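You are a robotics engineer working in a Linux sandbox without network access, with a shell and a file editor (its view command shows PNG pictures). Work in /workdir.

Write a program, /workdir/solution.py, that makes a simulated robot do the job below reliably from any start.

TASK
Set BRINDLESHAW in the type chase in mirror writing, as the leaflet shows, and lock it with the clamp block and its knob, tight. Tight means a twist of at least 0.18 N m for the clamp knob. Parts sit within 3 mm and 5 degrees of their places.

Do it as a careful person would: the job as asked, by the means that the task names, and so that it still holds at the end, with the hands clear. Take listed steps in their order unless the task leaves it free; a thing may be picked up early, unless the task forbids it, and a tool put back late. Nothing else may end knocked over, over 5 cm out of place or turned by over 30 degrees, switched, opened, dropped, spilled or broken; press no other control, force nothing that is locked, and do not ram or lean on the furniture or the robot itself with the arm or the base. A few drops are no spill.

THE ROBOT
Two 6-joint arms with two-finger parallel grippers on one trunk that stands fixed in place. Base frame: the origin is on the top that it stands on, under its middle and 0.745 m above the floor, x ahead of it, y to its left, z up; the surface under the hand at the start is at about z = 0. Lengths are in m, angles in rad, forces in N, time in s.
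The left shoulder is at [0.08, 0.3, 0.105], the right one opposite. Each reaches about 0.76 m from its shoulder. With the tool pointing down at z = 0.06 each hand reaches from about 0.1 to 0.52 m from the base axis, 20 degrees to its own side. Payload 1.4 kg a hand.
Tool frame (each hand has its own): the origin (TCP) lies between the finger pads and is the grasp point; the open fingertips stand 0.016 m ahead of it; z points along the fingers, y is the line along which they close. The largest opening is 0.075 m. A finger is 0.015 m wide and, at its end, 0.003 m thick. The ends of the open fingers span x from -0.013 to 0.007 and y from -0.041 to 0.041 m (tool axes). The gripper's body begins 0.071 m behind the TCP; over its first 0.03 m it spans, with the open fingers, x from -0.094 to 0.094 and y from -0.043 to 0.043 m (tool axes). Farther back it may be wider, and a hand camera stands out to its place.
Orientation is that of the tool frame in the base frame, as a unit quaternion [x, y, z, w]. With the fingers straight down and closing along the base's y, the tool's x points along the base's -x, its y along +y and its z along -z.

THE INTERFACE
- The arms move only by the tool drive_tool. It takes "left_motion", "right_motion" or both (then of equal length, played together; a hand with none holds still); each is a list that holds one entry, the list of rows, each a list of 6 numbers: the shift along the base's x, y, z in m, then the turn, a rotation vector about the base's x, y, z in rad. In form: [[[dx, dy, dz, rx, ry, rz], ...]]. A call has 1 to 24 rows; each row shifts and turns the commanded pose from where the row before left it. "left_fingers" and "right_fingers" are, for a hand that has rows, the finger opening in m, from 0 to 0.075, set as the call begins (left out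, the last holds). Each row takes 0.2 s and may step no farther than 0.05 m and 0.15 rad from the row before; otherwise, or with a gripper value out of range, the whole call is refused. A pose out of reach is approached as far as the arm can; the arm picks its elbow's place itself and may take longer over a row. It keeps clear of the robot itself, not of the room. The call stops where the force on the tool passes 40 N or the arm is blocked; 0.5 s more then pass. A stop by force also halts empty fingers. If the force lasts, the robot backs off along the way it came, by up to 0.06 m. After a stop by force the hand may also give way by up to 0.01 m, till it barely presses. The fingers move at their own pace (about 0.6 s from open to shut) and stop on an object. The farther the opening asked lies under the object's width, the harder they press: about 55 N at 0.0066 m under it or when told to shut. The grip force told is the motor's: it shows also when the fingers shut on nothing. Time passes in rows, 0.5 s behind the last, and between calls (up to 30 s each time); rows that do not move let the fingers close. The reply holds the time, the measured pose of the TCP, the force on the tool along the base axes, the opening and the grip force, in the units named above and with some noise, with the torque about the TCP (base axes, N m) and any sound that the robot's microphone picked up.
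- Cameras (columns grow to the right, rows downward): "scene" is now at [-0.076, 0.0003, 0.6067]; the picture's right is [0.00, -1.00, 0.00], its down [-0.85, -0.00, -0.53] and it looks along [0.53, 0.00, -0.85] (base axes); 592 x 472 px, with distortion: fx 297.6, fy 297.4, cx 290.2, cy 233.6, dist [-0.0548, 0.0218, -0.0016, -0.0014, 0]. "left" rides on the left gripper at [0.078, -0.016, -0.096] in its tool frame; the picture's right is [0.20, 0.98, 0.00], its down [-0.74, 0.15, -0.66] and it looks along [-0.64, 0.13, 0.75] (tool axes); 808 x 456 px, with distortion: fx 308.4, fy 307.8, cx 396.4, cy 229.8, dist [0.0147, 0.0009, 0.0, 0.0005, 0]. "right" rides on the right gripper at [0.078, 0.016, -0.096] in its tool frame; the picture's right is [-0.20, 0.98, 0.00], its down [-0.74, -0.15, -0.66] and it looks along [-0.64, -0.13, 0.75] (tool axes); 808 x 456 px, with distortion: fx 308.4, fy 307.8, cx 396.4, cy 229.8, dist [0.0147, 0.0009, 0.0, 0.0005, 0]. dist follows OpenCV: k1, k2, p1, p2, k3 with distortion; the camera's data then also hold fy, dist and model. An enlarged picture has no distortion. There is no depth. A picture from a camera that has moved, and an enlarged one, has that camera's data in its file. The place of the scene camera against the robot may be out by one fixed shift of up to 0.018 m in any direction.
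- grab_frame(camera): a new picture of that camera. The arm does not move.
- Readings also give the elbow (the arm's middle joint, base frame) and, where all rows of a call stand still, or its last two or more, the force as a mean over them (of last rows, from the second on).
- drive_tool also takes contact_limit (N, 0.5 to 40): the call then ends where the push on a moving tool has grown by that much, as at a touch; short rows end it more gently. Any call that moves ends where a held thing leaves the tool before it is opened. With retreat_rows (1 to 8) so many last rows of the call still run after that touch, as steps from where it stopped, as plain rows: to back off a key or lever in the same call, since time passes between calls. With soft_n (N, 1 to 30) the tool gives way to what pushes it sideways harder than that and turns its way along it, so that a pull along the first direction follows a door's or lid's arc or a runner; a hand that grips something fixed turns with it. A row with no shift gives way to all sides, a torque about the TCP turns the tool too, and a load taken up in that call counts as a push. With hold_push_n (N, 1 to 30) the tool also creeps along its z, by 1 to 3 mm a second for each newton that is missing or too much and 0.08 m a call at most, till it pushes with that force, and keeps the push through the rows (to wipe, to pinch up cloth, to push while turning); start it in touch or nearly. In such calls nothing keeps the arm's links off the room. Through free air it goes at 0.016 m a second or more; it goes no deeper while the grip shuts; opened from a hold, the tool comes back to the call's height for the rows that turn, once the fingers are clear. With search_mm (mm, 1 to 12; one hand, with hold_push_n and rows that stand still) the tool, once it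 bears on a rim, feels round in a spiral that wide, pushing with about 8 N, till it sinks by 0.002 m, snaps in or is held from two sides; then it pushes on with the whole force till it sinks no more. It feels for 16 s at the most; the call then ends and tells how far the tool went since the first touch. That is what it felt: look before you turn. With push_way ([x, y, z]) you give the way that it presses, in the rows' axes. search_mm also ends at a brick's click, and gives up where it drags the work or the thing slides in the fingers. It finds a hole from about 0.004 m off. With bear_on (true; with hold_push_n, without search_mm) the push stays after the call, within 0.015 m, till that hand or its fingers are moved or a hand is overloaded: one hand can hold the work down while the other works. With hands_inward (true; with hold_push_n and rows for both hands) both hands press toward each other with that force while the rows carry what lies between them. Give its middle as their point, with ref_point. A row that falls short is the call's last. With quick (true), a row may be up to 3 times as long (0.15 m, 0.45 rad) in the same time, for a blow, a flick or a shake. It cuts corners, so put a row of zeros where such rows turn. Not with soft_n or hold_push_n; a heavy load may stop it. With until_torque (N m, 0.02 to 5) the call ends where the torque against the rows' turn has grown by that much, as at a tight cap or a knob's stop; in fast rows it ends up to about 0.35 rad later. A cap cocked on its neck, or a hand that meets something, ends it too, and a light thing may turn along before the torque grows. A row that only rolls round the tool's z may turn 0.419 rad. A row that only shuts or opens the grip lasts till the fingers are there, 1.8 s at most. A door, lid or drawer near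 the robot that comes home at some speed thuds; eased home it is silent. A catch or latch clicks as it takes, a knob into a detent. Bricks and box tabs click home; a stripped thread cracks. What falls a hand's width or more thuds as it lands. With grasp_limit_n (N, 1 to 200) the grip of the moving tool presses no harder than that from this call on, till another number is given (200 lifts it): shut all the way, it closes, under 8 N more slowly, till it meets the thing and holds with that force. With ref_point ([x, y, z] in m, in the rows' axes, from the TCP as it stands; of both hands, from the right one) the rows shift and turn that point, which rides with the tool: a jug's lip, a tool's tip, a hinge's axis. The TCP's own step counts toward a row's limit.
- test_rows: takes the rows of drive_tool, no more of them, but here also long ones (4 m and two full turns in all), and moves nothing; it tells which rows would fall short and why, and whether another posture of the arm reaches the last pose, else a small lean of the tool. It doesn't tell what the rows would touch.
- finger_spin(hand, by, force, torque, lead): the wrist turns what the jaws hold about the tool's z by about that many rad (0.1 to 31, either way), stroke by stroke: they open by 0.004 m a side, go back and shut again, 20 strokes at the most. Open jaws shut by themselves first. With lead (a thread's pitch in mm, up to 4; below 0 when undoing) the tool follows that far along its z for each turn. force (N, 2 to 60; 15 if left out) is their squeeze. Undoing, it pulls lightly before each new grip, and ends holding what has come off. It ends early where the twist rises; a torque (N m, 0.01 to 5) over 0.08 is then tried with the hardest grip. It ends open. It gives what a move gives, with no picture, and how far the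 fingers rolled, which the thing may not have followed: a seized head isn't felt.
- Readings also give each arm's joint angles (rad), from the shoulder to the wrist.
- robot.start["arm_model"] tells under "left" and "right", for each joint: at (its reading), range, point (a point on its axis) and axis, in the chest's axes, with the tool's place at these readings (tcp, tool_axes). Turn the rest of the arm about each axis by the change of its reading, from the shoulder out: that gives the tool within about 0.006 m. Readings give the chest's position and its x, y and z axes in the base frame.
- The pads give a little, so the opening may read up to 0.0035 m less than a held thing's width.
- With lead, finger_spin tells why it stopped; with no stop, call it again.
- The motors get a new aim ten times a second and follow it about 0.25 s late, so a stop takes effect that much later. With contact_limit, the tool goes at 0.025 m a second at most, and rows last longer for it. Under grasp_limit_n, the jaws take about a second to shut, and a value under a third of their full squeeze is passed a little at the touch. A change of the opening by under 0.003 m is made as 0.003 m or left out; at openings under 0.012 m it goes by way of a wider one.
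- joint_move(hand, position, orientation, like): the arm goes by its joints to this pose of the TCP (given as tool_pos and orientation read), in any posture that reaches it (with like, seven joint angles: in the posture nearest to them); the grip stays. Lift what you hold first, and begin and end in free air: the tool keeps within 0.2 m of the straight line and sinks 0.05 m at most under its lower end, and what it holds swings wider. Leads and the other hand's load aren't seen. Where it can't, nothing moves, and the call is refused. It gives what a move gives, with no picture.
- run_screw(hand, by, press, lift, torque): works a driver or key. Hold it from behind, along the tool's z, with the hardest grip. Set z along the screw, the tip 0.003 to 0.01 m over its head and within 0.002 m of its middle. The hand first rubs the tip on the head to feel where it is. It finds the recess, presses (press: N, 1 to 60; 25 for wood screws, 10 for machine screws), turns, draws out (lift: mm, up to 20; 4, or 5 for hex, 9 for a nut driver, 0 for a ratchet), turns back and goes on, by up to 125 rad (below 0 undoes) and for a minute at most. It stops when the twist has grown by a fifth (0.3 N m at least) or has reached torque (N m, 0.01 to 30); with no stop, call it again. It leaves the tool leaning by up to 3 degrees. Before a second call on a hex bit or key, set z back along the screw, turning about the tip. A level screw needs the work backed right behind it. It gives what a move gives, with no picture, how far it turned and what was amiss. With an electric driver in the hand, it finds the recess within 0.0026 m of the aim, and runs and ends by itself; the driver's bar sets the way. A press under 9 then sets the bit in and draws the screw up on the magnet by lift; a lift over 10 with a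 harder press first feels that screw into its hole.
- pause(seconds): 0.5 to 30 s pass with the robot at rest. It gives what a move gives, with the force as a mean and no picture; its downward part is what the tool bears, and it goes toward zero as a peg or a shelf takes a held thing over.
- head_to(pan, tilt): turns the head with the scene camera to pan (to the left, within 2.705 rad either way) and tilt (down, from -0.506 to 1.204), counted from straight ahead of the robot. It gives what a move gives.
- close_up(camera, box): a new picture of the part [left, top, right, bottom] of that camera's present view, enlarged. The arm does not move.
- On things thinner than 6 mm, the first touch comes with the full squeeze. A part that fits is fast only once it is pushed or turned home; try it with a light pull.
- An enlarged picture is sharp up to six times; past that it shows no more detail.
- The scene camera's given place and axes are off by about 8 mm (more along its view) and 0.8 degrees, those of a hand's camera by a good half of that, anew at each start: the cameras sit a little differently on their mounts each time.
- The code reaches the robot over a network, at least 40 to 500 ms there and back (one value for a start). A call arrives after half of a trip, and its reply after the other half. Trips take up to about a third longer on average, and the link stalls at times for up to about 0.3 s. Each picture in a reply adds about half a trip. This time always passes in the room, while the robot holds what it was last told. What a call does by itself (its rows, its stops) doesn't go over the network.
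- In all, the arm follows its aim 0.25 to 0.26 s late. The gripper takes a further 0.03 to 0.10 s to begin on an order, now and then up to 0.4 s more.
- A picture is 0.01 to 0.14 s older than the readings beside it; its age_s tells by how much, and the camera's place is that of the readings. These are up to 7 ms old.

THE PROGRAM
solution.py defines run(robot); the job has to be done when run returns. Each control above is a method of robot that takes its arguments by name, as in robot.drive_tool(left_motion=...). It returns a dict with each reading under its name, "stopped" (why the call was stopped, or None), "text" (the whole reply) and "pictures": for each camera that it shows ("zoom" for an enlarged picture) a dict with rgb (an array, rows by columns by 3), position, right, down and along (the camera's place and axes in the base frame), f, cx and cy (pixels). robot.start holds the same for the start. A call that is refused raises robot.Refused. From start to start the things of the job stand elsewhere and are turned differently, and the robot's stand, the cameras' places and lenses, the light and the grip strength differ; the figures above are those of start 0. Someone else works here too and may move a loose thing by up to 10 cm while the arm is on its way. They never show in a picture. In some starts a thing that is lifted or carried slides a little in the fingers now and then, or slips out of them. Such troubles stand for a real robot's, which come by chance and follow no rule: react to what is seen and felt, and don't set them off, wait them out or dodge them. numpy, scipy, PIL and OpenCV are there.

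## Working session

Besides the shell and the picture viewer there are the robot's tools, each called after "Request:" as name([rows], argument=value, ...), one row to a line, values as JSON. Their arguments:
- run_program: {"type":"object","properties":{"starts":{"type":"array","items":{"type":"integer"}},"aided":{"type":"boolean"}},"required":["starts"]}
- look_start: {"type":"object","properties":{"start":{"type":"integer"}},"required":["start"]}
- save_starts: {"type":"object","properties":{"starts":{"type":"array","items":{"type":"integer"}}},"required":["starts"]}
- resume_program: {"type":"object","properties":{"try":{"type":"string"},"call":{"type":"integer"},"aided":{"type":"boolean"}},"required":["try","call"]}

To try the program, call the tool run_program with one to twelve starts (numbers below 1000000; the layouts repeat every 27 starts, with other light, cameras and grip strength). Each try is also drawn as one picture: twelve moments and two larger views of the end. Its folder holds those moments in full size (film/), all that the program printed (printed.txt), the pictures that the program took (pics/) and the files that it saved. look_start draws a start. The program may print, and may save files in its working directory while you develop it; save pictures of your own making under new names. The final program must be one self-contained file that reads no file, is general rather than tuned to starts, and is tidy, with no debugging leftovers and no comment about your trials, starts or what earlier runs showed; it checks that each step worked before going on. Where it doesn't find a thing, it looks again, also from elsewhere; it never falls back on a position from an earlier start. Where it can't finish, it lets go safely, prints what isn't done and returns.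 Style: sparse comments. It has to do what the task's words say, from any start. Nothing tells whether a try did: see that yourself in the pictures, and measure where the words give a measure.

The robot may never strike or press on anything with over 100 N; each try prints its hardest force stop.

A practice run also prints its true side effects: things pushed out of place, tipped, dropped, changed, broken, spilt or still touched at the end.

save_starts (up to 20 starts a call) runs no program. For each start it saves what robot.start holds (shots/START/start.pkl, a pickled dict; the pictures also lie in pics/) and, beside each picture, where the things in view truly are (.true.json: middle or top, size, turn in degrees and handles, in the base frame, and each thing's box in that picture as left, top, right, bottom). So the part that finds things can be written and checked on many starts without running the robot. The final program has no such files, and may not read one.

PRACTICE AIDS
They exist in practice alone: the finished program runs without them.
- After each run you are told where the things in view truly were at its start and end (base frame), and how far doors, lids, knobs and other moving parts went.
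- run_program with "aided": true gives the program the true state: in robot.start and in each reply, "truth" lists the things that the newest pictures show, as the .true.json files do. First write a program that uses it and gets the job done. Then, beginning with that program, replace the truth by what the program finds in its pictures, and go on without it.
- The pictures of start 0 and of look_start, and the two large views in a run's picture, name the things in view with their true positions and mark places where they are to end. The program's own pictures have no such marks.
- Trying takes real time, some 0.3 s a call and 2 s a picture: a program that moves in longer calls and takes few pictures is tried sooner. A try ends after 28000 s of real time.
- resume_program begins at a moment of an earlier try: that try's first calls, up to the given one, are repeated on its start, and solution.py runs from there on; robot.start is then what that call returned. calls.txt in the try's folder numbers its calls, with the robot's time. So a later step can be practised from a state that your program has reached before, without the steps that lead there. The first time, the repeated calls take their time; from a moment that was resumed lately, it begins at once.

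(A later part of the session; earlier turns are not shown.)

```bash
cd /workdir; awk '$1>=60 && $1<=250' runs/053_start2724/notes.txt | grep -v "verify\|truth" | cut -c1-190 | head -170
```

```text
62 contrast -0.73
63 direct B right 0.0 [3.1 0.0 0.0]
63 route right 0 18 [np.float64(0.079), np.float64(0.074)]
66 settle [ 0.9  1.0 -0.4] [-0.5 -8.0  5.8 -0.3  0.6 -1.7]
67 settle [-0.6  0.7 -2.2] [-1.0 -4.3 -5.9  7.2  3.0  0.3]
68 follow B 0.81 0.79 123 [-0.2 -1.4  0.2 -0.6  0.1  0.1]
69 at grasp [ 1.4  0.6  0.4 -0.2  0.1  0.2] [-0.5 -3.7 -0.0  2.1  1.1 -0.4]
70 gripped 0.02 57.1
72 held B 1 0.78 78 [-0.0  0.2 -0.1 -0.3 -0.3 -0.0]
72 grip low, front 11.3 -0.2
72 route right 0 14 [np.float64(0.071), np.float64(0.094)]
75 follow chase 0.81 0.69 390 [-1.4 -0.4  0.7 -0.1  0.2  0.2]
76 held B 1 0.78 78 [ 0.0  0.0  0.1  0.1  0.3 -0.1]
76 grip low, front 11.1 -0.1
77 settle [-1.0 -1.0 -0.2] [ 0.2  0.5 -2.1 -2.8  2.3 -3.4]
78 STOPPED stopped in row 6 (right hand): the held thing left the tool; the commanded pose is now the measured one [ 12.1  16.3  13.8 -18.5  17.9  21.6]
78 TROUBLE Stopped('stopped in row 6 (right hand): the held thing left the tool; the commanded pose is now the measured one')
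86 FALLEN right B3 0.88 114 [179.5 -81.8  17.1] [  1.5 -32.2   5.3]
86 NEW B3
86 ASKEW B3 5409 [  1.5 -32.2   5.3] [179.5 -81.8  17.2]
86 follow chase 0.77 0.77 389 [ 0.3  0.5  0.9  0.0  0.0 -0.2]
86 direct B3 left 2.5 [ 3.0 -0.0 -1.0]
87 reset aim True [ 2.6 -2.1 -0.7 -1.7 -0.3 -0.1]
87 route right 0 31 [np.float64(0.082), np.float64(0.077)]
90 reset aim True [ 0.0 -0.0  0.4 -0.4  0.0  0.0]
90 route left 0 30 [np.float64(0.066), np.float64(0.07)]
94 FALLEN left B3 0.89 119 [176.5 -88.5  15.1] [  3.0 -31.9   5.5]
95 settle [-0.6  0.6 -1.2] [-1.2 -0.2 -5.0  2.5 -1.3 -0.4]
96 settle [ 0.3 -0.2  1.0] [ 1.4  7.9 -8.0  8.0  1.5 -0.1]
97 follow B3 0.9 0.91 123 [ 0.8 -0.4  0.2  0.3  0.3 -0.1]
98 at grasp [ 0.2  0.9 -2.5 -0.2  0.0 -0.1] [ 0.0  2.3 -3.9  3.1  0.1 -0.2]
99 gripped 0.013 41.0
101 held B3 1 0.94 80 [ 0.7  0.2 -0.6  0.4  0.4  0.2]
101 route left 0 50 [np.float64(0.065), np.float64(0.105)]
102 STOPPED stopped in row 13 (left hand): the held thing left the tool; the commanded pose is now the measured one [-161.8  -76.0  128.1  -96.8 -138.2  793.6]
102 TROUBLE Stopped('stopped in row 13 (left hand): the held thing left the tool; the commanded pose is now the measured one')
110 FALLEN left B2 0.88 98 [160.2 -16.2  18.4] [27.8 28.6 92.0]
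110 NEW B2
110 ASKEW B2 5271 [27.7 28.7 91.9] [160.2 -16.2  18.4]
110 follow chase 0.77 0.75 268 [-2.4 -0.4  1.0 -0.3  0.3  0.3]
110 relay B2 right 0.69 [ 2.0  2.0 -0.4] 0.37 [ 180.0 -160.0]
111 reset aim True [ 0.9 -0.5 -2.1  0.4  0.1  1.1]
111 route left 0 28 [np.float64(0.089), np.float64(0.063)]
114 reset aim True [ 0.2 -0.3  0.3  0.0  0.0  0.2]
114 route right 0 28 [np.float64(0.079), np.float64(0.107)]
117 FALLEN right B1 0.85 51 [163.5 -14.9  14.5] [ 3.4 -4.1 96.5]
117 NEW B1
117 ASKEW B1 94 [ 3.6 -3.9 96.6] [163.4 -14.9  14.6]
117 TROUBLE Trouble('B lies another way up')
120 relay B1 right 0.3 [0.0 3.1 0.0] 0.37 [ 180.0 -160.0]
120 route right 0 19 [np.float64(0.112), np.float64(0.086)]
122 FALLEN right B0 0.85 89 [158.9 -15.9  18.9] [25.8 27.4 92.0]
122 NEW B0
122 ASKEW B0 5593 [25.8 27.4 92.0] [158.8 -15.9  18.8]
122 TROUBLE Trouble('B lies another way up')
124 relay B0 right 0.68 [ 2.0  2.0 -0.4] 0.37 [ 180.0 -160.0]
124 route right 0 19 [np.float64(0.081), np.float64(0.101)]
126 FALLEN right B1 0.85 51 [164.9 -15.7  11.7] [ 4.6 -2.2 96.5]
126 NEW B1
126 ASKEW B1 94 [ 4.6 -2.1 96.5] [164.9 -15.7  11.8]
126 TROUBLE Trouble('B lies another way up')
128 relay B1 right 0.6 [2.2 2.2 0.0] 0.37 [ 180.0 -160.0]
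128 route right 0 3 [np.float64(0.103), np.float64(0.076)]
130 FALLEN right B0 0.84 82 [159.7 -16.1  17.7] [25.5 26.4 93.0]
130 NEW B0
130 ASKEW B0 4846 [25.5 26.3 93.0] [159.8 -16.1  17.6]
130 TROUBLE Trouble('B lies another way up')
132 relay B0 right 1.03 [ 2.0  2.0 -0.4] 0.37 [ 180.0 -160.0]
132 route right 0 3 [np.float64(0.076), np.float64(0.1)]
134 FALLEN right B1 0.86 50 [164.1 -15.8  11.5] [ 6.5 -1.2 96.8]
134 NEW B1
134 ASKEW B1 152 [ 6.6 -1.1 96.8] [164.1 -15.8  11.5]
134 TROUBLE Trouble('B lies another way up')
137 relay B1 right 0.82 [0.0 3.1 0.0] 0.37 [ 180.0 -160.0]
137 route right 0 20 [np.float64(0.102), np.float64(0.089)]
139 FALLEN right B0 0.84 90 [159.0 -15.4  19.1] [25.9 27.4 92.2]
139 NEW B0
139 ASKEW B0 5252 [25.9 27.4 92.1] [159.0 -15.4  19.1]
139 TROUBLE Trouble('B lies another way up')
141 relay B0 right 1.08 [ 2.0  2.0 -0.4] 0.37 [ 180.0 -160.0]
141 route right 0 20 [np.float64(0.085), np.float64(0.103)]
143 FALLEN right B1 0.84 51 [164.2 -15.7  12.9] [ 5.0 -1.8 96.5]
143 NEW B1
143 ASKEW B1 94 [ 5.2 -1.6 96.5] [164.1 -15.7  12.9]
143 TROUBLE Trouble('B lies another way up')
145 relay B1 right 0.77 [ 2.2 -2.2 -0.0] 0.37 [ 180.0 -160.0]
145 route right 0 41 [np.float64(0.103), np.float64(0.07)]
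148 FALLEN right B0 0.88 68 [160.5 -16.8  20.4] [22.5 28.3 92.8]
148 NEW B0
148 ASKEW B0 2046 [22.3 28.2 92.8] [160.6 -16.8  20.4]
148 TROUBLE Trouble('B lies another way up')
150 relay B0 left 0.89 [ 1.8  1.8 -0.7] 0.19 [240.0  40.0]
150 route right 0 34 [np.float64(0.071), np.float64(0.076)]
152 route left 0 28 [np.float64(0.062), np.float64(0.049)]
155 FALLEN left B2 0.84 56 [160.0 -17.8  19.8] [26.8 27.6 91.7]
155 NEW B2
155 ASKEW B2 5730 [26.8 27.6 91.9] [160.1 -17.8  19.6]
155 TROUBLE Trouble('B lies another way up')
158 relay B2 right 1.02 [ 2.0  2.0 -0.4] 0.37 [ 180.0 -160.0]
158 route left 0 28 [np.float64(0.051), np.float64(0.064)]
160 route right 0 28 [np.float64(0.077), np.float64(0.104)]
163 FALLEN right B1 0.85 49 [162.5 -14.5  13.9] [ 6.0 -1.9 96.6]
163 NEW B1
163 ASKEW B1 111 [ 5.8 -2.1 96.7] [162.6 -14.5  13.8]
163 TROUBLE Trouble('B lies another way up')
165 relay B1 left 0.76 [ 3.1 -0.0 -0.5] 0.37 [ 160.0 -160.0]
165 route right 0 29 [np.float64(0.104), np.float64(0.076)]
167 route left 0 29 [np.float64(0.062), np.float64(0.088)]
170 FALLEN left B2 0.91 122 [159.5 -18.9  17.8] [26.4 26.7 92.3]
170 NEW B2
170 ASKEW B2 4824 [26.4 26.8 92.3] [159.5 -18.9  17.8]
170 TROUBLE Trouble('B lies another way up')
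172 relay B2 right 1.14 [ 2.0  2.0 -0.4] 0.37 [ 180.0 -160.0]
172 route left 0 29 [np.float64(0.083), np.float64(0.064)]
174 route right 0 29 [np.float64(0.075), np.float64(0.103)]
177 FALLEN right B3 0.81 46 [164.9 -17.0   9.4] [-1.2  1.7 94.8]
177 NEW B3
177 TROUBLE Trouble('B lies another way up')
179 relay B3 right 0.3 [0.0 3.1 0.0] 0.37 [ 180.0 -160.0]
179 route right 0 18 [np.float64(0.101), np.float64(0.088)]
181 FALLEN right B2 0.89 95 [158.4 -14.2  19.6] [25.9 27.4 92.3]
181 NEW B2
181 ASKEW B2 4939 [25.9 27.4 92.3] [158.4 -14.2  19.6]
181 TROUBLE Trouble('B lies another way up')
183 relay B2 left 1.1 [ 2.0  2.0 -0.4] 0.37 [ 180.0 -160.0]
183 route right 0 33 [np.float64(0.084), np.float64(0.076)]
185 route left 0 26 [np.float64(0.062), np.float64(0.101)]
188 FALLEN left B2 0.86 83 [158.7 -17.3  18.7] [26.7 27.1 91.9]
189 settle [ 2.4 -0.3  0.5] [ 4.4 -5.5  8.0 -6.7 -2.1  0.8]
190 settle [-0.8 -0.8  1.0] [-1.2  0.7  2.2 -1.2  4.9  3.9]
191 follow B2 0.89 0.86 83 [ 0.1 -0.8 -0.9 -0.1 -0.6  0.3]
192 settle [0.1 0.3 0.1] [ 0.9 -2.4  3.7 -5.3  0.3  0.0]
193 follow B2 0.89 0.85 83 [ 0.2 -0.2 -0.1  0.0 -0.3  0.2]
194 at grasp [ 0.1 -0.3 -0.6 -0.0  0.1 -0.0] [ 1.3  0.1  0.3 -0.8  1.0  1.3]
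195 gripped 0.022 57.1
197 held B2 1 0.94 52 [ 0.4  0.3 -0.6  2.0 -0.2  1.0]
197 route left 0 7 [np.float64(0.101), np.float64(0.047)]
200 held B2 1 0.7 52 [-0.1  1.0  0.7  1.8  0.2 -0.1]
206 FALLEN left B0 0.77 115 [ 175.2 -158.2    2.4] [  2.3  -0.5 149.7]
206 NEW B0
206 TROUBLE Trouble('B lies another way up')
209 direct B0 left 1.31 [ 3.0 -0.0 -1.0]
209 route left 0 5 [np.float64(0.044), np.float64(0.025)]
211 FALLEN left B0 0.74 109 [ 174.5 -159.8    1.6] [  0.8  -0.3 149.9]
212 settle [-1.2  1.2  0.6] [-0.7  8.0 -8.0  8.0  2.6  0.6]
213 settle [-2.4  0.2  0.9] [-4.4  4.5 -3.8 -1.5 -0.7 -8.0]
214 follow B0 0.75 0.71 124 [ 1.0 -0.2 -0.4  0.6  0.4 -0.4]
215 settle [-0.8 -0.7 -0.5] [-0.1 -3.6  4.9 -3.5  4.6  0.0]
216 settle [-0.2  0.9  1.4] [ 1.0  6.8 -5.3  0.6  2.6  0.5]
217 follow B0 0.77 0.72 109 [-0.1 -0.1 -0.0 -0.3  0.5 -0.2]
218 settle [ 0.2  1.0 -0.3] [ 0.7  3.7 -7.8  4.6 -0.9 -1.7]
219 settle [-0.3 -0.6 -0.8] [-2.8 -2.8 -0.3  3.7 -6.2 -1.5]
220 follow B0 0.76 0.72 109 [ 0.8  0.3  0.5  0.1  0.3 -0.0]
221 at grasp [-0.3 -0.6  0.0  0.0  0.1 -0.0] [-0.6  5.1 -5.8  2.8  1.6 -1.7]
222 gripped 0.0223 52.5
222 TROUBLE Trouble('B0 is not alone between the fingers')
225 direct B0 left 1.77 [ 3.0 -0.0 -1.0]
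225 route left 0 1 [np.float64(0.021), np.float64(0.025)]
227 FALLEN left B0 0.75 109 [ 175.2 -160.7    1.1] [  1.5  -0.7 150.6]
228 settle [ 0.2  0.1 -0.0] [-0.9 -2.1  2.8 -4.1 -4.2  0.5]
229 follow B0 0.76 0.72 109 [ 1.4  1.9 -0.6 -0.1  0.2  0.2]
230 settle [ 0.5 -0.9  2.5] [ 1.8  0.6  8.0 -7.9  2.5  1.1]
231 settle [-0.1 -1.1 -0.3] [ 1.1  0.6 -3.2  8.0  4.5  0.6]
232 follow B0 0.76 0.7 109 [-0.2  0.3  0.2 -0.2  0.2  0.0]
233 at grasp [-0.2  0.0  1.6 -0.1 -0.1 -0.1] [-0.0  4.8 -3.5  1.6  2.4 -1.1]
234 gripped 0.022 52.9
236 held B0 1 0.57 82 [ 0.8 -0.3  0.3  0.4  1.6 -0.2]
236 held B0 3 0.61 81 [ 2.5 -0.1  3.1  0.2 10.3 -0.4]
236 held B0 6 0.62 81 [ 2.6 -0.0  3.1  0.2 10.3 -0.4]
236 route left 0 23 [np.float64(0.024), np.float64(0.063)]
```

```bash
cd /workdir; awk '$1>=100 && $1<=135' runs/053_start2724/notes.txt | cut -c1-220; awk '$1>=200 && $1<=320' runs/053_start2724/notes.txt | grep -v "verify\|settle\|route" | cut -c1-220; ls runs/053_start2724 | grep "fit_01[0-3]"
```

```text
101 held B3 1 0.94 80 [ 0.7  0.2 -0.6  0.4  0.4  0.2]
101 route left 0 50 [np.float64(0.065), np.float64(0.105)]
102 STOPPED stopped in row 13 (left hand): the held thing left the tool; the commanded pose is now the measured one [-161.8  -76.0  128.1  -96.8 -138.2  793.6]
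102 TROUBLE Stopped('stopped in row 13 (left hand): the held thing left the tool; the commanded pose is now the measured one')
110 verify left L 0.57 0.62 54 [ 1.9  0.2 -2.0  0.1 -0.1  1.1]
110 FALLEN left B2 0.88 98 [160.2 -16.2  18.4] [27.8 28.6 92.0]
110 NEW B2
110 ASKEW B2 5271 [27.7 28.7 91.9] [160.2 -16.2  18.4]
110    truth B2 [164.2 -16.0  24.0] [27.7 28.7 91.8] ([0.166, -0.015, 0.024], 90, 5.0, [0.012, 0.035])
110 follow chase 0.77 0.75 268 [-2.4 -0.4  1.0 -0.3  0.3  0.3]
110    truth chase [ 0.8 -1.5  0.1  0.7] 
110 relay B2 right 0.69 [ 2.0  2.0 -0.4] 0.37 [ 180.0 -160.0]
111 reset aim True [ 0.9 -0.5 -2.1  0.4  0.1  1.1]
111 route left 0 28 [np.float64(0.089), np.float64(0.063)]
114 reset aim True [ 0.2 -0.3  0.3  0.0  0.0  0.2]
114 route right 0 28 [np.float64(0.079), np.float64(0.107)]
117 FALLEN right B1 0.85 51 [163.5 -14.9  14.5] [ 3.4 -4.1 96.5]
117 NEW B1
117 ASKEW B1 94 [ 3.6 -3.9 96.6] [163.4 -14.9  14.6]
117    truth B1 [163.3 -15.7  25.3] [ 3.9 -3.6 96.6] ([0.166, -0.015, 0.024], 90, 5.0, [0.012, 0.035])
117 TROUBLE Trouble('B lies another way up')
120 relay B1 right 0.3 [0.0 3.1 0.0] 0.37 [ 180.0 -160.0]
120 route right 0 19 [np.float64(0.112), np.float64(0.086)]
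122 FALLEN right B0 0.85 89 [158.9 -15.9  18.9] [25.8 27.4 92.0]
122 NEW B0
122 ASKEW B0 5593 [25.8 27.4 92.0] [158.8 -15.9  18.8]
122    truth B0 [162.6 -15.6  24.5] [25.8 27.4 92.0] ([0.166, -0.015, 0.024], 90, 5.0, [0.012, 0.035])
122 TROUBLE Trouble('B lies another way up')
124 relay B0 right 0.68 [ 2.0  2.0 -0.4] 0.37 [ 180.0 -160.0]
124 route right 0 19 [np.float64(0.081), np.float64(0.101)]
126 FALLEN right B1 0.85 51 [164.9 -15.7  11.7] [ 4.6 -2.2 96.5]
126 NEW B1
126 ASKEW B1 94 [ 4.6 -2.1 96.5] [164.9 -15.7  11.8]
126    truth B1 [165.1 -16.5  22.4] [ 4.8 -2.0 96.5] ([0.166, -0.015, 0.024], 90, 5.0, [0.012, 0.035])
126 TROUBLE Trouble('B lies another way up')
128 relay B1 right 0.6 [2.2 2.2 0.0] 0.37 [ 180.0 -160.0]
128 route right 0 3 [np.float64(0.103), np.float64(0.076)]
130 FALLEN right B0 0.84 82 [159.7 -16.1  17.7] [25.5 26.4 93.0]
130 NEW B0
130 ASKEW B0 4846 [25.5 26.3 93.0] [159.8 -16.1  17.6]
130    truth B0 [163.5 -15.8  23.4] [25.5 26.3 93.1] ([0.166, -0.015, 0.024], 90, 5.0, [0.012, 0.035])
130 TROUBLE Trouble('B lies another way up')
132 relay B0 right 1.03 [ 2.0  2.0 -0.4] 0.37 [ 180.0 -160.0]
132 route right 0 3 [np.float64(0.076), np.float64(0.1)]
134 FALLEN right B1 0.86 50 [164.1 -15.8  11.5] [ 6.5 -1.2 96.8]
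134 NEW B1
134 ASKEW B1 152 [ 6.6 -1.1 96.8] [164.1 -15.8  11.5]
134    truth B1 [164.7 -16.6  22.1] [ 6.6 -1.0 96.8] ([0.166, -0.015, 0.024], 90, 5.0, [0.012, 0.035])
134 TROUBLE Trouble('B lies another way up')
200 held B2 1 0.7 52 [-0.1  1.0  0.7  1.8  0.2 -0.1]
206 FALLEN left B0 0.77 115 [ 175.2 -158.2    2.4] [  2.3  -0.5 149.7]
206 NEW B0
206    truth B0 [ 176.4 -160.6    7.1] [  0.7  -0.2 149.8] ([0.181, -0.156, 0.007], 90, 62.0, [0.0, 0.014])
206 TROUBLE Trouble('B lies another way up')
209 direct B0 left 1.31 [ 3.0 -0.0 -1.0]
211 FALLEN left B0 0.74 109 [ 174.5 -159.8    1.6] [  0.8  -0.3 149.9]
211    truth B0 [ 174.9 -159.9    7.1] [  0.8  -0.3 149.9] ([0.181, -0.156, 0.007], 90, 62.0, [0.0, 0.014])
214 follow B0 0.75 0.71 124 [ 1.0 -0.2 -0.4  0.6  0.4 -0.4]
214    truth B0 [ 175.2 -158.9    7.1] [  0.7  -0.1 149.5] ([0.181, -0.156, 0.007], 90, 62.0, [0.0, 0.014])
217 follow B0 0.77 0.72 109 [-0.1 -0.1 -0.0 -0.3  0.5 -0.2]
217    truth B0 [ 175.1 -158.8    7.1] [  0.6  -0.2 149.5] ([0.181, -0.156, 0.007], 90, 62.0, [0.0, 0.014])
220 follow B0 0.76 0.72 109 [ 0.8  0.3  0.5  0.1  0.3 -0.0]
220    truth B0 [ 174.8 -158.6    7.1] [  0.6  -0.1 149.4] ([0.181, -0.156, 0.007], 90, 62.0, [0.0, 0.014])
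221 at grasp [-0.3 -0.6  0.0  0.0  0.1 -0.0] [-0.6  5.1 -5.8  2.8  1.6 -1.7]
222 gripped 0.0223 52.5
222 TROUBLE Trouble('B0 is not alone between the fingers')
225 direct B0 left 1.77 [ 3.0 -0.0 -1.0]
227 FALLEN left B0 0.75 109 [ 175.2 -160.7    1.1] [  1.5  -0.7 150.6]
227    truth B0 [ 175.0 -159.2    7.1] [  0.7  -0.2 149.6] ([0.18, -0.158, 0.007], 90, 63.0, [0.0, 0.014])
229 follow B0 0.76 0.72 109 [ 1.4  1.9 -0.6 -0.1  0.2  0.2]
229    truth B0 [ 174.5 -159.3    7.1] [  0.7  -0.2 149.7] ([0.18, -0.158, 0.007], 90, 63.0, [0.0, 0.014])
232 follow B0 0.76 0.7 109 [-0.2  0.3  0.2 -0.2  0.2  0.0]
232    truth B0 [ 174.4 -159.3    7.1] [  0.7  -0.2 149.7] ([0.18, -0.158, 0.007], 90, 63.0, [0.0, 0.014])
233 at grasp [-0.2  0.0  1.6 -0.1 -0.1 -0.1] [-0.0  4.8 -3.5  1.6  2.4 -1.1]
234 gripped 0.022 52.9
236 held B0 1 0.57 82 [ 0.8 -0.3  0.3  0.4  1.6 -0.2]
236 held B0 3 0.61 81 [ 2.5 -0.1  3.1  0.2 10.3 -0.4]
236 held B0 6 0.62 81 [ 2.6 -0.0  3.1  0.2 10.3 -0.4]
239 held B0 1 0.45 83 [ 0.1 -0.6  0.1 -0.0 -0.5 -0.1]
239 held B0 3 0.44 92 [-0.1 -0.6 -0.1 -0.0 -0.8  0.1]
239 held B0 6 0.51 83 [  5.5  -0.3   0.9  -0.0 -16.2  -0.1]
245 FALLEN left B2 0.82 83 [ 173.4 -172.5   -0.3] [  0.4   1.2 -30.2]
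245 NEW B2
245    truth B2 [ 174.9 -174.5    6.9] [  0.0   0.2 -30.2] ([0.178, -0.169, 0.007], 90, -27.0, [0.0, 0.014])
245 TROUBLE Trouble('B lies another way up')
248 relay B2 right 0.3 [0.0 3.1 0.0] 0.15 [240.0  40.0]
252 FALLEN right B2 0.94 95 [ 176.9 -171.6   -0.1] [  0.3  -0.0 -29.0]
252    truth B2 [ 176.6 -172.8    6.8] [  0.1   0.2 -29.5] ([0.178, -0.169, 0.007], 90, -27.0, [0.0, 0.014])
255 follow B2 0.93 0.93 93 [ 0.0  0.2 -0.0  0.0 -0.5  0.2]
255    truth B2 [ 176.2 -172.7    6.8] [  0.0   0.1 -29.5] ([0.178, -0.169, 0.007], 90, -27.0, [0.0, 0.014])
258 follow B2 0.93 0.92 93 [-0.1  0.2 -0.0  0.1 -0.2 -0.1]
258    truth B2 [ 176.0 -172.8    6.8] [  0.1   0.1 -29.5] ([0.178, -0.169, 0.007], 90, -27.0, [0.0, 0.014])
259 at grasp [ 0.4 -0.2  0.4 -0.0  0.1 -0.1] [ 0.4 -1.8 -0.6 -1.6  0.4 -3.1]
260 gripped 0.02 56.5
262 held B2 1 0.98 58 [ 0.3 -0.2 -0.3 -0.0  1.2  0.4]
265 held B2 1 0.94 58 [-0.3 -0.0  0.3 -0.5  0.9 -0.3]
271 FALLEN right B2 0.85 95 [ 199.5 -160.2   -0.1] [ 2.1  0.9 60.4]
271    truth B2 [ 202.5 -161.7    6.9] [ 0.5  0.2 60.4] ([0.202, -0.159, 0.007], 90, 63.0, [0.0, 0.014])
271 direct B2 left 0.34 [ 3.0 -0.0 -1.0]
276 FALLEN left B2 0.88 114 [ 197.2 -162.2   -0.0] [ 0.7  0.7 59.5]
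276    truth B2 [ 201.6 -162.0    6.9] [ 0.5  0.3 60.0] ([0.202, -0.159, 0.007], 90, 63.0, [0.0, 0.014])
278 follow B2 0.93 0.93 116 [-0.1  0.6 -0.3  0.4  0.2 -0.4]
278    truth B2 [ 201.7 -162.2    6.9] [ 0.6  0.4 59.8] ([0.202, -0.159, 0.007], 90, 63.0, [0.0, 0.014])
279 at grasp [ 0.5  0.2  0.6 -0.1 -0.1 -0.0] [ 0.2  3.7 -4.3  2.6  2.0 -1.3]
280 gripped 0.0197 57.5
282 held B2 1 0.93 78 [ 0.7  0.1 -0.1  0.1  0.3  0.1]
285 held B2 1 0.94 78 [ 0.4  0.1  0.0  0.0 -0.8 -0.2]
291    truth B [ 3.7  0.7  0.1 -0.6] 
291 direct B right 0.3 [ 3.1 -0.0 -0.5]
297 follow B 0.04 0.04 119 [ 1.7  1.0 -0.1  0.0 -0.1 -0.1]
299 MOVED 637 B
299    truth B [ 4.3 -2.9 -0.0  0.4] 
299 TROUBLE Trouble('B lies elsewhere')
301 direct B right 1.77 [ 3.1 -0.0 -0.5]
303    truth B [ 4.3 -1.3 -0.0  0.4] 
306 follow B 0.75 0.75 112 [-0.3 -0.2  1.2 -0.2  0.6 -0.1]
306    truth B [ 4.9 -0.2 -0.0  0.4] 
309 follow B 0.76 0.74 113 [-0.2 -0.2 -0.2 -0.0  0.3  0.0]
309    truth B [ 5.0  0.1 -0.0  0.4] 
311 follow B 0.76 0.75 113 [0.0 0.1 0.4 0.1 0.2 0.0]
311    truth B [ 5.2  0.3 -0.0  0.4] 
312 at grasp [ 1.9 -0.7  1.6  0.1  0.2 -0.1] [-1.2 -7.1  1.8 -3.8 -0.4 -5.2]
313 gripped 0.02 57.0
315 held B 1 0.79 66 [-0.8  0.2 -0.9 -0.1 -0.1  0.3]
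315 grip low, front 10.6 -1.4
318 held B 1 0.73 67 [ 0.2 -0.1  0.3 -0.1  0.4  0.2]
fit_0101_B3_0.jpg
fit_0110_B2_0.jpg
fit_0110_L_0.jpg
fit_0110_chase_0.jpg
fit_0117_B1_0.jpg
fit_0122_B0_0.jpg
fit_0126_B1_0.jpg
fit_0130_B0_0.jpg
fit_0134_B1_0.jpg
fit_0139_B0_0.jpg
```

```bash
cd /workdir; cat src/sight.py
```

```text
HALF_TURN = pose(r=(0, 0, math.pi))
TRAY_FLOOR = 4 * MM
SYMMETRIC = "IHSN"
SPOTTERS = {"chase": (spot_chase, 0.13), "block": (spot_block, 0.06), "knob": (spot_knob, 0.045)}
EVERYTHING = {*WIDTH, *SPOTTERS, "card"}
SPOT_ERROR = {"chase": (0.012, 0.005, 0.05), "card": (0.015, 0.015, 0.04), "block": (0.005, 0.004, 0.1),
              "knob": (0.004, 0.004, 0.08)}
# Height, middle, half length and half width of the stud, the channel, the walls and the base.
CHASE_LEVELS = ((STUD_TOP - 3 * MM, STUD_X, 5 * MM, 5 * MM), (FLOOR, 0, CHANNEL_END, 9 * MM),
                (WALL_TOP, 0, CHASE_END, WALL_OUT + 3 * MM), (FLOOR, 0, CHASE_END, CHASE_SIDE))
# Places that are lighter on a part than on the same part turned by half a turn.
LIGHT_MARKS = {"block": np.column_stack([ring(-HOLE_X, 1.5 * MM, 6), np.full(6, BLOCK[2])]),
               "chase": np.vstack([np.linspace((STUD_X, 0, 0.026), (STUD_X, 0, 0.038), 12),
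                                   np.linspace((-0.03, -0.029, FLOOR), (0.03, -0.029, FLOOR), 12)])}


def apart(a, b):
    return np.linalg.norm(a[:2, 3] - b[:2, 3])


def raised(t):
    """Whether a thing stands higher than a tray's floor, that is, in the chase."""
    return t[2, 3] > FLOOR / 2


def askew(t):
    return t[2, 2] < 0.96


def opposed(a, b):
    """Whether a would be nearer to b after half a turn about its own z."""
    return np.trace((inv(a) @ b)[:2, :2]) < 0


class Sight:
    """Finds and follows the things in the pictures of all three cameras."""

    def __init__(self, robot):
        self.robot, self.world = robot, World()
        self.head = Head(robot, self.world)
        self.arms = [Arm(robot, self.world, hand) for hand in SIDE]
        self.arms[0].other, self.arms[1].other = self.arms[::-1]
        self.row, self.last_seen, self.clutter, self.taken, self.dropped = {}, {}, [], set(), set()
        self.card_seen, self.facing = 0, 0

    def missing(self, names):
        known = [*self.world.things(), *self.row, *(arm.holds for arm in self.arms if arm.holds)]
        return set(names) - {part_of(name) for name in known}

    def remember(self, name, t):
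        self.last_seen[part_of(name)] = t @ lying(name) if fallen(name) else t

    def known_as(self, part):
        return next((name for name in self.world.things() if part_of(name) == part), None)

    def parts_in_row(self):
        return {name: self.world["chase"] @ t for name, t in self.row.items()} if "chase" in self.world else {}

    def all_things(self):
        return {**self.world.things(), **self.parts_in_row()}

    def look(self, camera, at=None, size=0.0, card=True):
        view = camera.view(at, size)
        own = HAND - 2 if at is None else 0
        solids = MAST + [s for arm in self.arms for s in arm.solids()[:own if arm is camera else None]]
        view.hide(grown(solids, 0.012) + (card_solids(self.world["card"]) if card and "card" in self.world else []))
        return view

    def hide_held(self, view):
        for arm in self.arms:
            if arm.holds:
                view.hide(grown(solids_of(arm.holds, arm.tool @ arm.in_hand), 1.5 * MM))

    def covers(self, name):
        """The solids that may cover a thing."""
        w, solids = self.world, []
        if "chase" in w and name != "card":
            solids += [s for part, t in self.parts_in_row().items() for s in solids_of(part, t)]
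            if name == "chase":
                solids += [s for part, t in w.things().items() if part != name and raised(t)
                           for s in solids_of(part, t)]
            else:
                solids += solids_of("chase", w["chase"])[1:]
                if not fallen(name):
                    solids.append((w["chase"], (-CHASE_END, -WALL_IN, 0), (CHASE_END, WALL_IN, WALL_TOP)))
        return grown(solids, 0.5 * MM)

    def fit(self, views, name, t, cov, pivot=(0, 0, 0), sides_only=False):
        anchor = self.world["chase"] if name == "chase" and name in self.world else t
        covers = [(inv(anchor) @ frame, low, high) for frame, low, high in self.covers(name)]
        held = name in (arm.holds for arm in self.arms)
        in_chase = raised(t) and not held and not askew(t)
        for view in views * (not held):
            self.hide_held(view)

        def model(eye):
            e = letter_edges(name, eye, in_chase) if name in WIDTH else edges_of(name, eye)
            if sides_only:
                e = e[np.abs(e[:, 3]) > 0.999]
            return e[~shadowed(e[:, :3] + (eye - e[:, :3]) * 0.004, eye, covers)]
        fit = track(views, model, t, cov, pivot, 60)
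        show(name, views, model, fit.pose)
        return fit

    def grounded(self, view, name, t):
        """The pose of a thing that shows at t, moved along the line of sight onto what it stands on."""
        if name in ("chase", "card"):
            return pose((*t[:2, 3], 0), (0, 0, yaw_of(t)))
        size = size_of(name)
        top = view.project(apply(t, (0, 0, size[2])))

        def on(z):
            return pose((*view.on_level(top, z + size[2])[0, :2], z), (0, 0, yaw_of(t)))
        if "chase" in self.world:
            for z, x, along, across in CHASE_LEVELS[name != "knob":]:
                p = apply(inv(self.world["chase"]), on(z)[:3, 3])
                if abs(p[0] - x) < along and abs(p[1]) < across:
                    return on(z)
        return on(TRAY_FLOOR * (self.wood_around(view, t, max(size) / 2 + 0.01) > 0.5))

    def take_in(self, view, name, fit):
        w, camera = self.world, view.camera
        if name == "card":
            fit = fit._replace(info=np.linalg.solve(np.eye(6) + 100 * fit.info @ w.NOISE, fit.info), pull=np.zeros(6))
        if name == "knob" and name in w:
            w.value[name] = w[name] @ pose(r=(0, 0, yaw_of(inv(w[name]) @ fit.pose)))
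            w.loosen(name, [0, 0, 0, 0, 0, 0.1])
        if name not in w or w.surprise(camera, name, fit) > 40:
            note("NEW" if name not in w else f"MOVED {w.surprise(camera, name, fit):.0f}", name)
            if name in w and camera in self.arms:
                w.loosen((camera.name, "offset"), 0.2 * Arm.OFFSET[1])
            w.forget(self.known_as(part_of(name)))
            w.put(name, self.grounded(view, name, fit.pose), standing(0.05, 0.3))
            if (fallen(name) or fit.pose[2, 2] < 0.99) and w.surprise(camera, name, fit) > 40:
                note("ASKEW", name, round(w.surprise(camera, name, fit)), rotvec(fit.pose) * 57.3, fit.pose[:3, 3] * 1e3)
                if camera is self.head:
                    return
                w.put(name, fit.pose, np.repeat((0.05, 0.3), 3))
        w.observe(camera, name, fit)
        self.remember(name, w[name])
        check(camera, name, w)

    def follow(self, name, views, slack=0.0):
        """Refines a thing's pose, if the views show it about where it is believed to be, give or take slack along x."""
        w, camera = self.world, views[0].camera
        cov = 2 * w.seen_from(camera, w[name], name)[1] + np.diag([slack ** 2, 0, 0, 0, 0, 0])
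        fit = self.fit(views, name, w[name], cov)
        note("follow", name, round(fit.support, 2), round(fit.ends, 2), fit.count, difference(w[name], fit.pose, np.zeros(3)) * U)
        if name == "chase" and fit.ends < 0.42:
            fit = self.fit(views, name, w[name], cov, sides_only=True)
            note("SIDES ONLY", round(fit.support, 2))
        if name in WIDTH and "chase" in w and raised(w[name]) and fit.support < 0.72:
            # A fit may slide sideways along the strokes of a letter; the letter, in the channel, cannot.
            in_channel = w["chase"] @ pose(((inv(w["chase"]) @ fit.pose)[0, 3], 0, FLOOR))
            fit = max(fit, self.fit(views, name, in_channel, cov / 16), key=lambda fit: fit.support)
            note("IN CHANNEL", round(fit.support, 2), difference(in_channel, fit.pose, np.zeros(3)) * U)
        if fit.support < 0.52 or fit.count < 24:
            return False
        self.take_in(views[0], name, fit)
        return True

    def verify(self, name, t, views):
        """The fit of a thing that was spotted at t, or None if its edges are not there."""
        camera, t = views[0].camera, self.grounded(views[0], name, t)
        cov = self.world.seen_from(camera, t)[1]
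        along, across, turn = SPOT_ERROR.get(name, (0.001, 0.001, 0.06))
        ray = apply(inv(t), camera.eye[:3, 3])
        ray = np.r_[ray / ray[2], 0, 0, 0]
        cov = np.diag([along ** 2, across ** 2, 1e-7, cov[3, 3], cov[4, 4], turn ** 2]) + cov[2, 2] * np.outer(ray, ray)
        if name == "chase" and self.row and opposed(t, self.last_seen[name]):
            t, cov = t @ HALF_TURN, cov * np.outer(*[(-1, -1, 1, -1, -1, 1)] * 2)
        fit = self.fit(views, name, t, cov)
        if name in LIGHT_MARKS and fit.support > 0.4 and not (name == "chase" and self.row):
            contrast = self.mark_contrast(views, name, fit.pose)
            note("contrast", round(float(contrast), 2))
            if abs(contrast) < 0.2:
                return None
            if contrast < 0:
                fit = self.fit(views, name, fit.pose @ HALF_TURN, np.diag(np.diag(cov)) / 4)
        note("verify", camera.name, name, round(fit.support, 2), round(fit.ends, 2), fit.count, difference(t, fit.pose, np.zeros(3)) * U)
        return fit if fit.support > (0.55 if name in WIDTH else 0.6) and fit.ends > 0.42 and fit.count >= 24 else None

    def confirm(self, name, t, views):
        fit = self.verify(name, t, views)
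        if fit:
            self.take_in(views[0], name, fit)
        return bool(fit)

    @staticmethod
    def mark_contrast(views, name, t):
        """Above zero if a part lies the way round that t has it."""
        points = np.array([apply(t, LIGHT_MARKS[name]), apply(t @ HALF_TURN, LIGHT_MARKS[name])])
        for view in views:
            rgb, seen = view.colours(points)
            if seen.all(0).sum() >= 6:
                light = np.log(rgb[:, seen.all(0), 0] + 20)
                return (light[0] - light[1]).mean()
        return 0.0

    @staticmethod
    def wood_around(view, t, radius):
        rgb, seen = view.colours(apply(t, np.column_stack([ring(0, radius, 36), np.zeros(36)]))[None])
        return ((rgb[..., 0] > 1.45 * rgb[..., 2]) & seen).sum() / max(seen.sum(), 1)

    def read_letters(self, view, middle, half, wanted):
        """Takes in the wanted letters that stand around a point and tells which these are."""
        w, eye, fits, overruled = self.world, view.eye, {}, set()
        found = read_type(view, TRAY_FLOOR, middle, half)
        if not self.taken:
            self.facing += sum(np.exp(1j * yaw_of(t)) for score, ((letter, t), *_) in found
                               if score > 0.6 and letter not in SYMMETRIC + "C")
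        # A letter that looks the same after half a turn is taken to face as the others in the trays do.
        as_others = pose(r=(0, 0, np.angle(self.facing)))
        for score, readings in found:
            at = self.grounded(view, *readings[0])
            if not wanted & dict(readings).keys() or any(apart(at, t) < 0.007 for t in self.parts_in_row().values()):
                continue
            tries = []
            for letter, t in readings:
                if letter in SYMMETRIC and opposed(t, self.last_seen[letter] if letter in self.taken else as_others):
                    t = t @ HALF_TURN
                fit = self.verify(letter, t, [view])
                if fit:
                    tries.append((fit.support, letter, fit))
            if not tries:
                continue
            _, letter, fit = max(tries)
            rivals = {other for other, t in w.things().items() if apart(at, t) < 0.015} - {letter, "chase"}
            doubts = bool(rivals) + (letter in w and apart(w[letter], at) > 0.05)
            # A good fit from close by overrules what was read from afar.
            sure = np.linalg.norm((eye - at)[:3, 3]) < 0.22 and fit.support > 0.68 and rivals <= set(WIDTH)
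            if letter in wanted - {*self.row, *fits} and (sure or not doubts or doubts == 1 and score > 0.7):
                fits[letter] = fit
                overruled |= rivals if sure else set()
        for letter, fit in fits.items():
            self.take_in(view, letter, fit._replace(pose=view.eye @ inv(eye) @ fit.pose))
        for letter in overruled - set(fits):
            note("OVERRULED", letter)
            w.forget(letter)
        return set(fits)

    def best_lie(self, view, starts, shift, tilt, turn):
        """(score, name, fit) for the best of some guesses (name, pose of the body's middle) at how a part lies."""
        found = []
        for name, middle in starts:
            ray = apply(inv(middle), view.eye[:3, 3])
            ray = np.r_[3 * shift * ray / np.linalg.norm(ray), 0, 0, 0]
            cov = np.diag([shift, shift, shift, tilt, tilt, turn]) ** 2 + np.outer(ray, ray)
            fit = self.fit([view], name, middle @ pose(-body_middle(name)), cov, body_middle(name))
            # The lie that is believed so far is given up only for a clearly better one.
            kept = name in self.world and (inv(self.world[name]) @ fit.pose)[0, 0] > 0.9
            found.append((fit.count * (fit.support - 0.5) + 3 * kept - 5 * (fit.pose[2, 2] < 0.99), name, fit))
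        return max(found, key=lambda f: f[0])

    def box_lie(self, view, part, at):
        """The name and the pose in which a letter or the block best fits a view."""
        found = []
        for tilts, spread in (([(0, 0)], 0.025), (ring(0, 0.45, 5), 0.15)):
            for lies in ("02", "4135"):
                rough = [(part + lies[0], pose(at, (*tilt, 0)) @ pose(r=(0, 0, k * math.pi / 6)))
                         for k in range(12) for tilt in tilts]
                _, name, fit = self.best_lie(view, rough, 3 * MM, spread, 0.18)
                fine = [(part + lie, fit.pose @ pose(body_middle(name), (0, 0, k * math.pi / 2)))
                        for lie in lies for k in range(4)]
                found.append(self.best_lie(view, fine, 0.8 * MM, 0.015, 0.03))
            _, name, fit = max(found, key=lambda f: f[0])
            if fit.support > 0.75:
                break
        t = fit.pose @ lying(name)
        if part in SYMMETRIC and opposed(t, self.last_seen[part]):
            t = t @ HALF_TURN
        name = max((part + lie for lie in "012345"), key=lambda name: (t @ inv(lying(name)))[2, 2])
        return name, t @ inv(lying(name))

    def knob_lie(self, view, at):
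        """The knob may stand either way up, lie on its rim, or lean on its neck or on something else."""
        def tilted(*lies):
            return [(name, pose(at, (0, 0, k * math.pi / 6)) @ pose(r=(0, -tilt, 0)))
                    for k in range(12) for name, tilt in lies]
        kept = pose(at, (0, 0, yaw_of(self.world["knob4"]) if "knob4" in self.world else 0))
        starts = tilted(("knob1", 0), ("knob1", KNOB_PROP)) + [("knob4", kept), ("knob5", kept)]
        found = [self.best_lie(view, starts, 3 * MM, 0.03, 0.18)]
        if found[0][2].support < 0.66:
            starts = tilted(("knob1", -0.6), ("knob4", 0.5), ("knob5", 0.4))
            found.append(self.best_lie(view, starts, 3 * MM, 0.15, 0.18))
        _, name, fit = max(found, key=lambda f: f[0])
        return name, fit.pose

    def find_fallen(self, camera, part, at):
        """Looks for a part that may lie any way up around a point, and tells the name it then goes by."""
        view, known = self.look(camera, at, 0.035 + size_of(part)[0] / 2), self.known_as(part)
        may_stand = part in WIDTH and not (known and askew(self.world[known]))
        if may_stand and part in self.read_letters(view, at, 0.02, set(WIDTH)):
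            return part
        name, t = self.knob_lie(view, at) if part == "knob" else self.box_lie(view, part, at)
        name = name.rstrip("5")
        fit = self.fit([view], name, t, np.diag([0.5 * MM] * 3 + [0.01, 0.01, 0.08 if name == "knob" else 0.01]) ** 2)
        note("FALLEN", camera.name, name, round(fit.support, 2), fit.count, t[:3, 3] * 1e3, rotvec(t) * 57.3)
        taken = any(apart(t, there) < 0.011 for other, there in self.all_things().items()
                    if other in WIDTH and other != part)
        if taken or fit.support < (0.6 if part == "knob" else 0.66) or fit.count < 40:
            return None
        self.take_in(view, name, fit)
        return name

    def sight_card(self, view):
        """One corner of the leaflet may be taken for another, so only the fuller views of it count."""
        for _, t in spot_card(view):
            fit = self.verify("card", t, [view])
            if fit and fit.count * fit.support > 0.7 * self.card_seen:
                self.card_seen = max(self.card_seen, fit.count * fit.support)
                self.take_in(view, "card", fit)

    def scan(self, camera, wanted):
        """Looks for things all over a camera's view and tells which of them it saw."""
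        view, seen = self.look(camera, card="card" not in wanted), set()
        if "card" in wanted:
            if camera is self.head:
                self.sight_card(view)
            if "card" in self.world:
                view.hide(card_solids(self.world["card"]))
        for name, (spot, size) in SPOTTERS.items():
            if name in wanted - self.dropped and any(self.confirm(name, t, [self.look(camera, t[:3, 3], size), view])
                                                     for _, t in spot(view)[:2]):
                seen.add(name)
        if wanted & set(WIDTH):
            for middle, half in spot_warm(view)[:5]:
                seen |= self.read_letters(self.look(camera, middle, half + 0.015), middle, half, wanted - seen)
        view.hide(grown([s for name, t in self.all_things().items() if name in WIDTH
                         for s in solids_of(name, t)], 3 * MM))
        for part in self.missing(wanted - {"chase", "card"}) & self.last_seen.keys():
            spot = SPOTTERS[part][0] if part in SPOTTERS else spot_brass
            if any(self.find_fallen(camera, part, apply(t, (0, 0, 0.015))) for _, t in spot(view)):
                seen.add(part)
        if "chase" in self.world and any(raised(t) for name, t in self.world.things().items() if part_of(name) in seen):
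            self.follow("chase", [view])
        return seen

    def sight_held(self, arm, view, scales=(1, 3, 6)):
        """Refines where the held part sits in the hand; False if it is not seen there."""
        name, t, across, best = arm.holds, arm.tool @ arm.in_hand, abs(arm.in_hand[1, 1]) < 0.5, 0.45
        view = copy(view)
        view.hidden = finger_mask(view, arm.tool, arm.opening)
        for scale in takewhile(lambda _: best < 0.65, scales):
            spread = np.array([0.8 * MM * scale, 0.5 * MM, 0.8 * MM * scale, 0.01, 0.03 * scale, 0.01])
            if name == "knob":
                spread[[1, 3, 5]] = spread[0], spread[4], 0.1
            elif across:
                spread = spread[[1, 0, 2, 4, 3, 5]]
            fit = self.fit([view], name, t, np.diag(spread) ** 2, (0, 0, 0.017))
            note("held", name, scale, round(fit.support, 2), fit.count, difference(t, fit.pose, np.zeros(3)) * U)
            if fit.support > best + 0.01 * (scale - 1) and fit.count >= 20:
                best, arm.in_hand = fit.support, inv(arm.tool) @ fit.pose
        return best > 0.45
```

```bash
cd /workdir; cat replay.py; python3 - <<'E'
import cv2,numpy as np
ims=[cv2.imread(f'/workdir/runs/053_start2724/{n}.jpg') for n in ('fit_0110_B2_0','fit_0117_B1_0','fit_0122_B0_0','fit_0126_B1_0')]
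ims=[cv2.resize(i,(700,395)) for i in ims]
cv2.imwrite('/workdir/m.png',np.vstack([np.hstack(ims[:2]),np.hstack(ims[2:])]))
E
```

```text
"""Replays a logged run through a solution file. usage: from replay import *; g=loadsol(path); replay(g,dir)"""
import os,sys,pickle,glob,numpy as np
from PIL import Image
class Diverged(BaseException): pass
class Fake:
    class Refused(Exception): pass
    def __init__(s,d,upto=10**9):
        s.d=d; s.calls=[]; s.upto=upto
        import devutil
        s.calls=[c for c in devutil.load(d) if c[1]!='note']
        s.k=0; s.truth={}; s.n=0; s.start=s.full(s.calls[0])
    def full(s,c):
        n,name,a,r=c; r=dict(r)
        for t in r.get('truth') or []: s.truth[t['name']]=t
        pics={}
        for cam,p in r['pictures'].items():
            pics[cam]=dict(p,rgb=p['rgb'])
        r['pictures']=pics
        return r
    def __getattr__(s,name):
        def call(**kw):
            s.k+=1
            if s.k>=len(s.calls) or s.k>s.upto: raise Diverged('end')
            c=s.calls[s.k]
            if c[1]!=name: raise Diverged(f'{s.k}: {name} vs {c[1]}')
            s.n=c[0]
            return s.full(c)
        return call
def loadsol(path,notes='/dev/null'):
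    src=open(path).read().replace('open("notes.txt", "w")',f'open("{notes}", "w")')
    g={'__name__':'sol'}; exec(compile(src,path,'exec'),g)
    g['show']=lambda *a:None
    return g
def replay(g,d,upto=10**9):
    r=Fake(d,upto); g['LOG']=r
    try: g['_run'](r)
    except Diverged as e: print(d,'diverged',e,file=sys.stderr)
    return r
```

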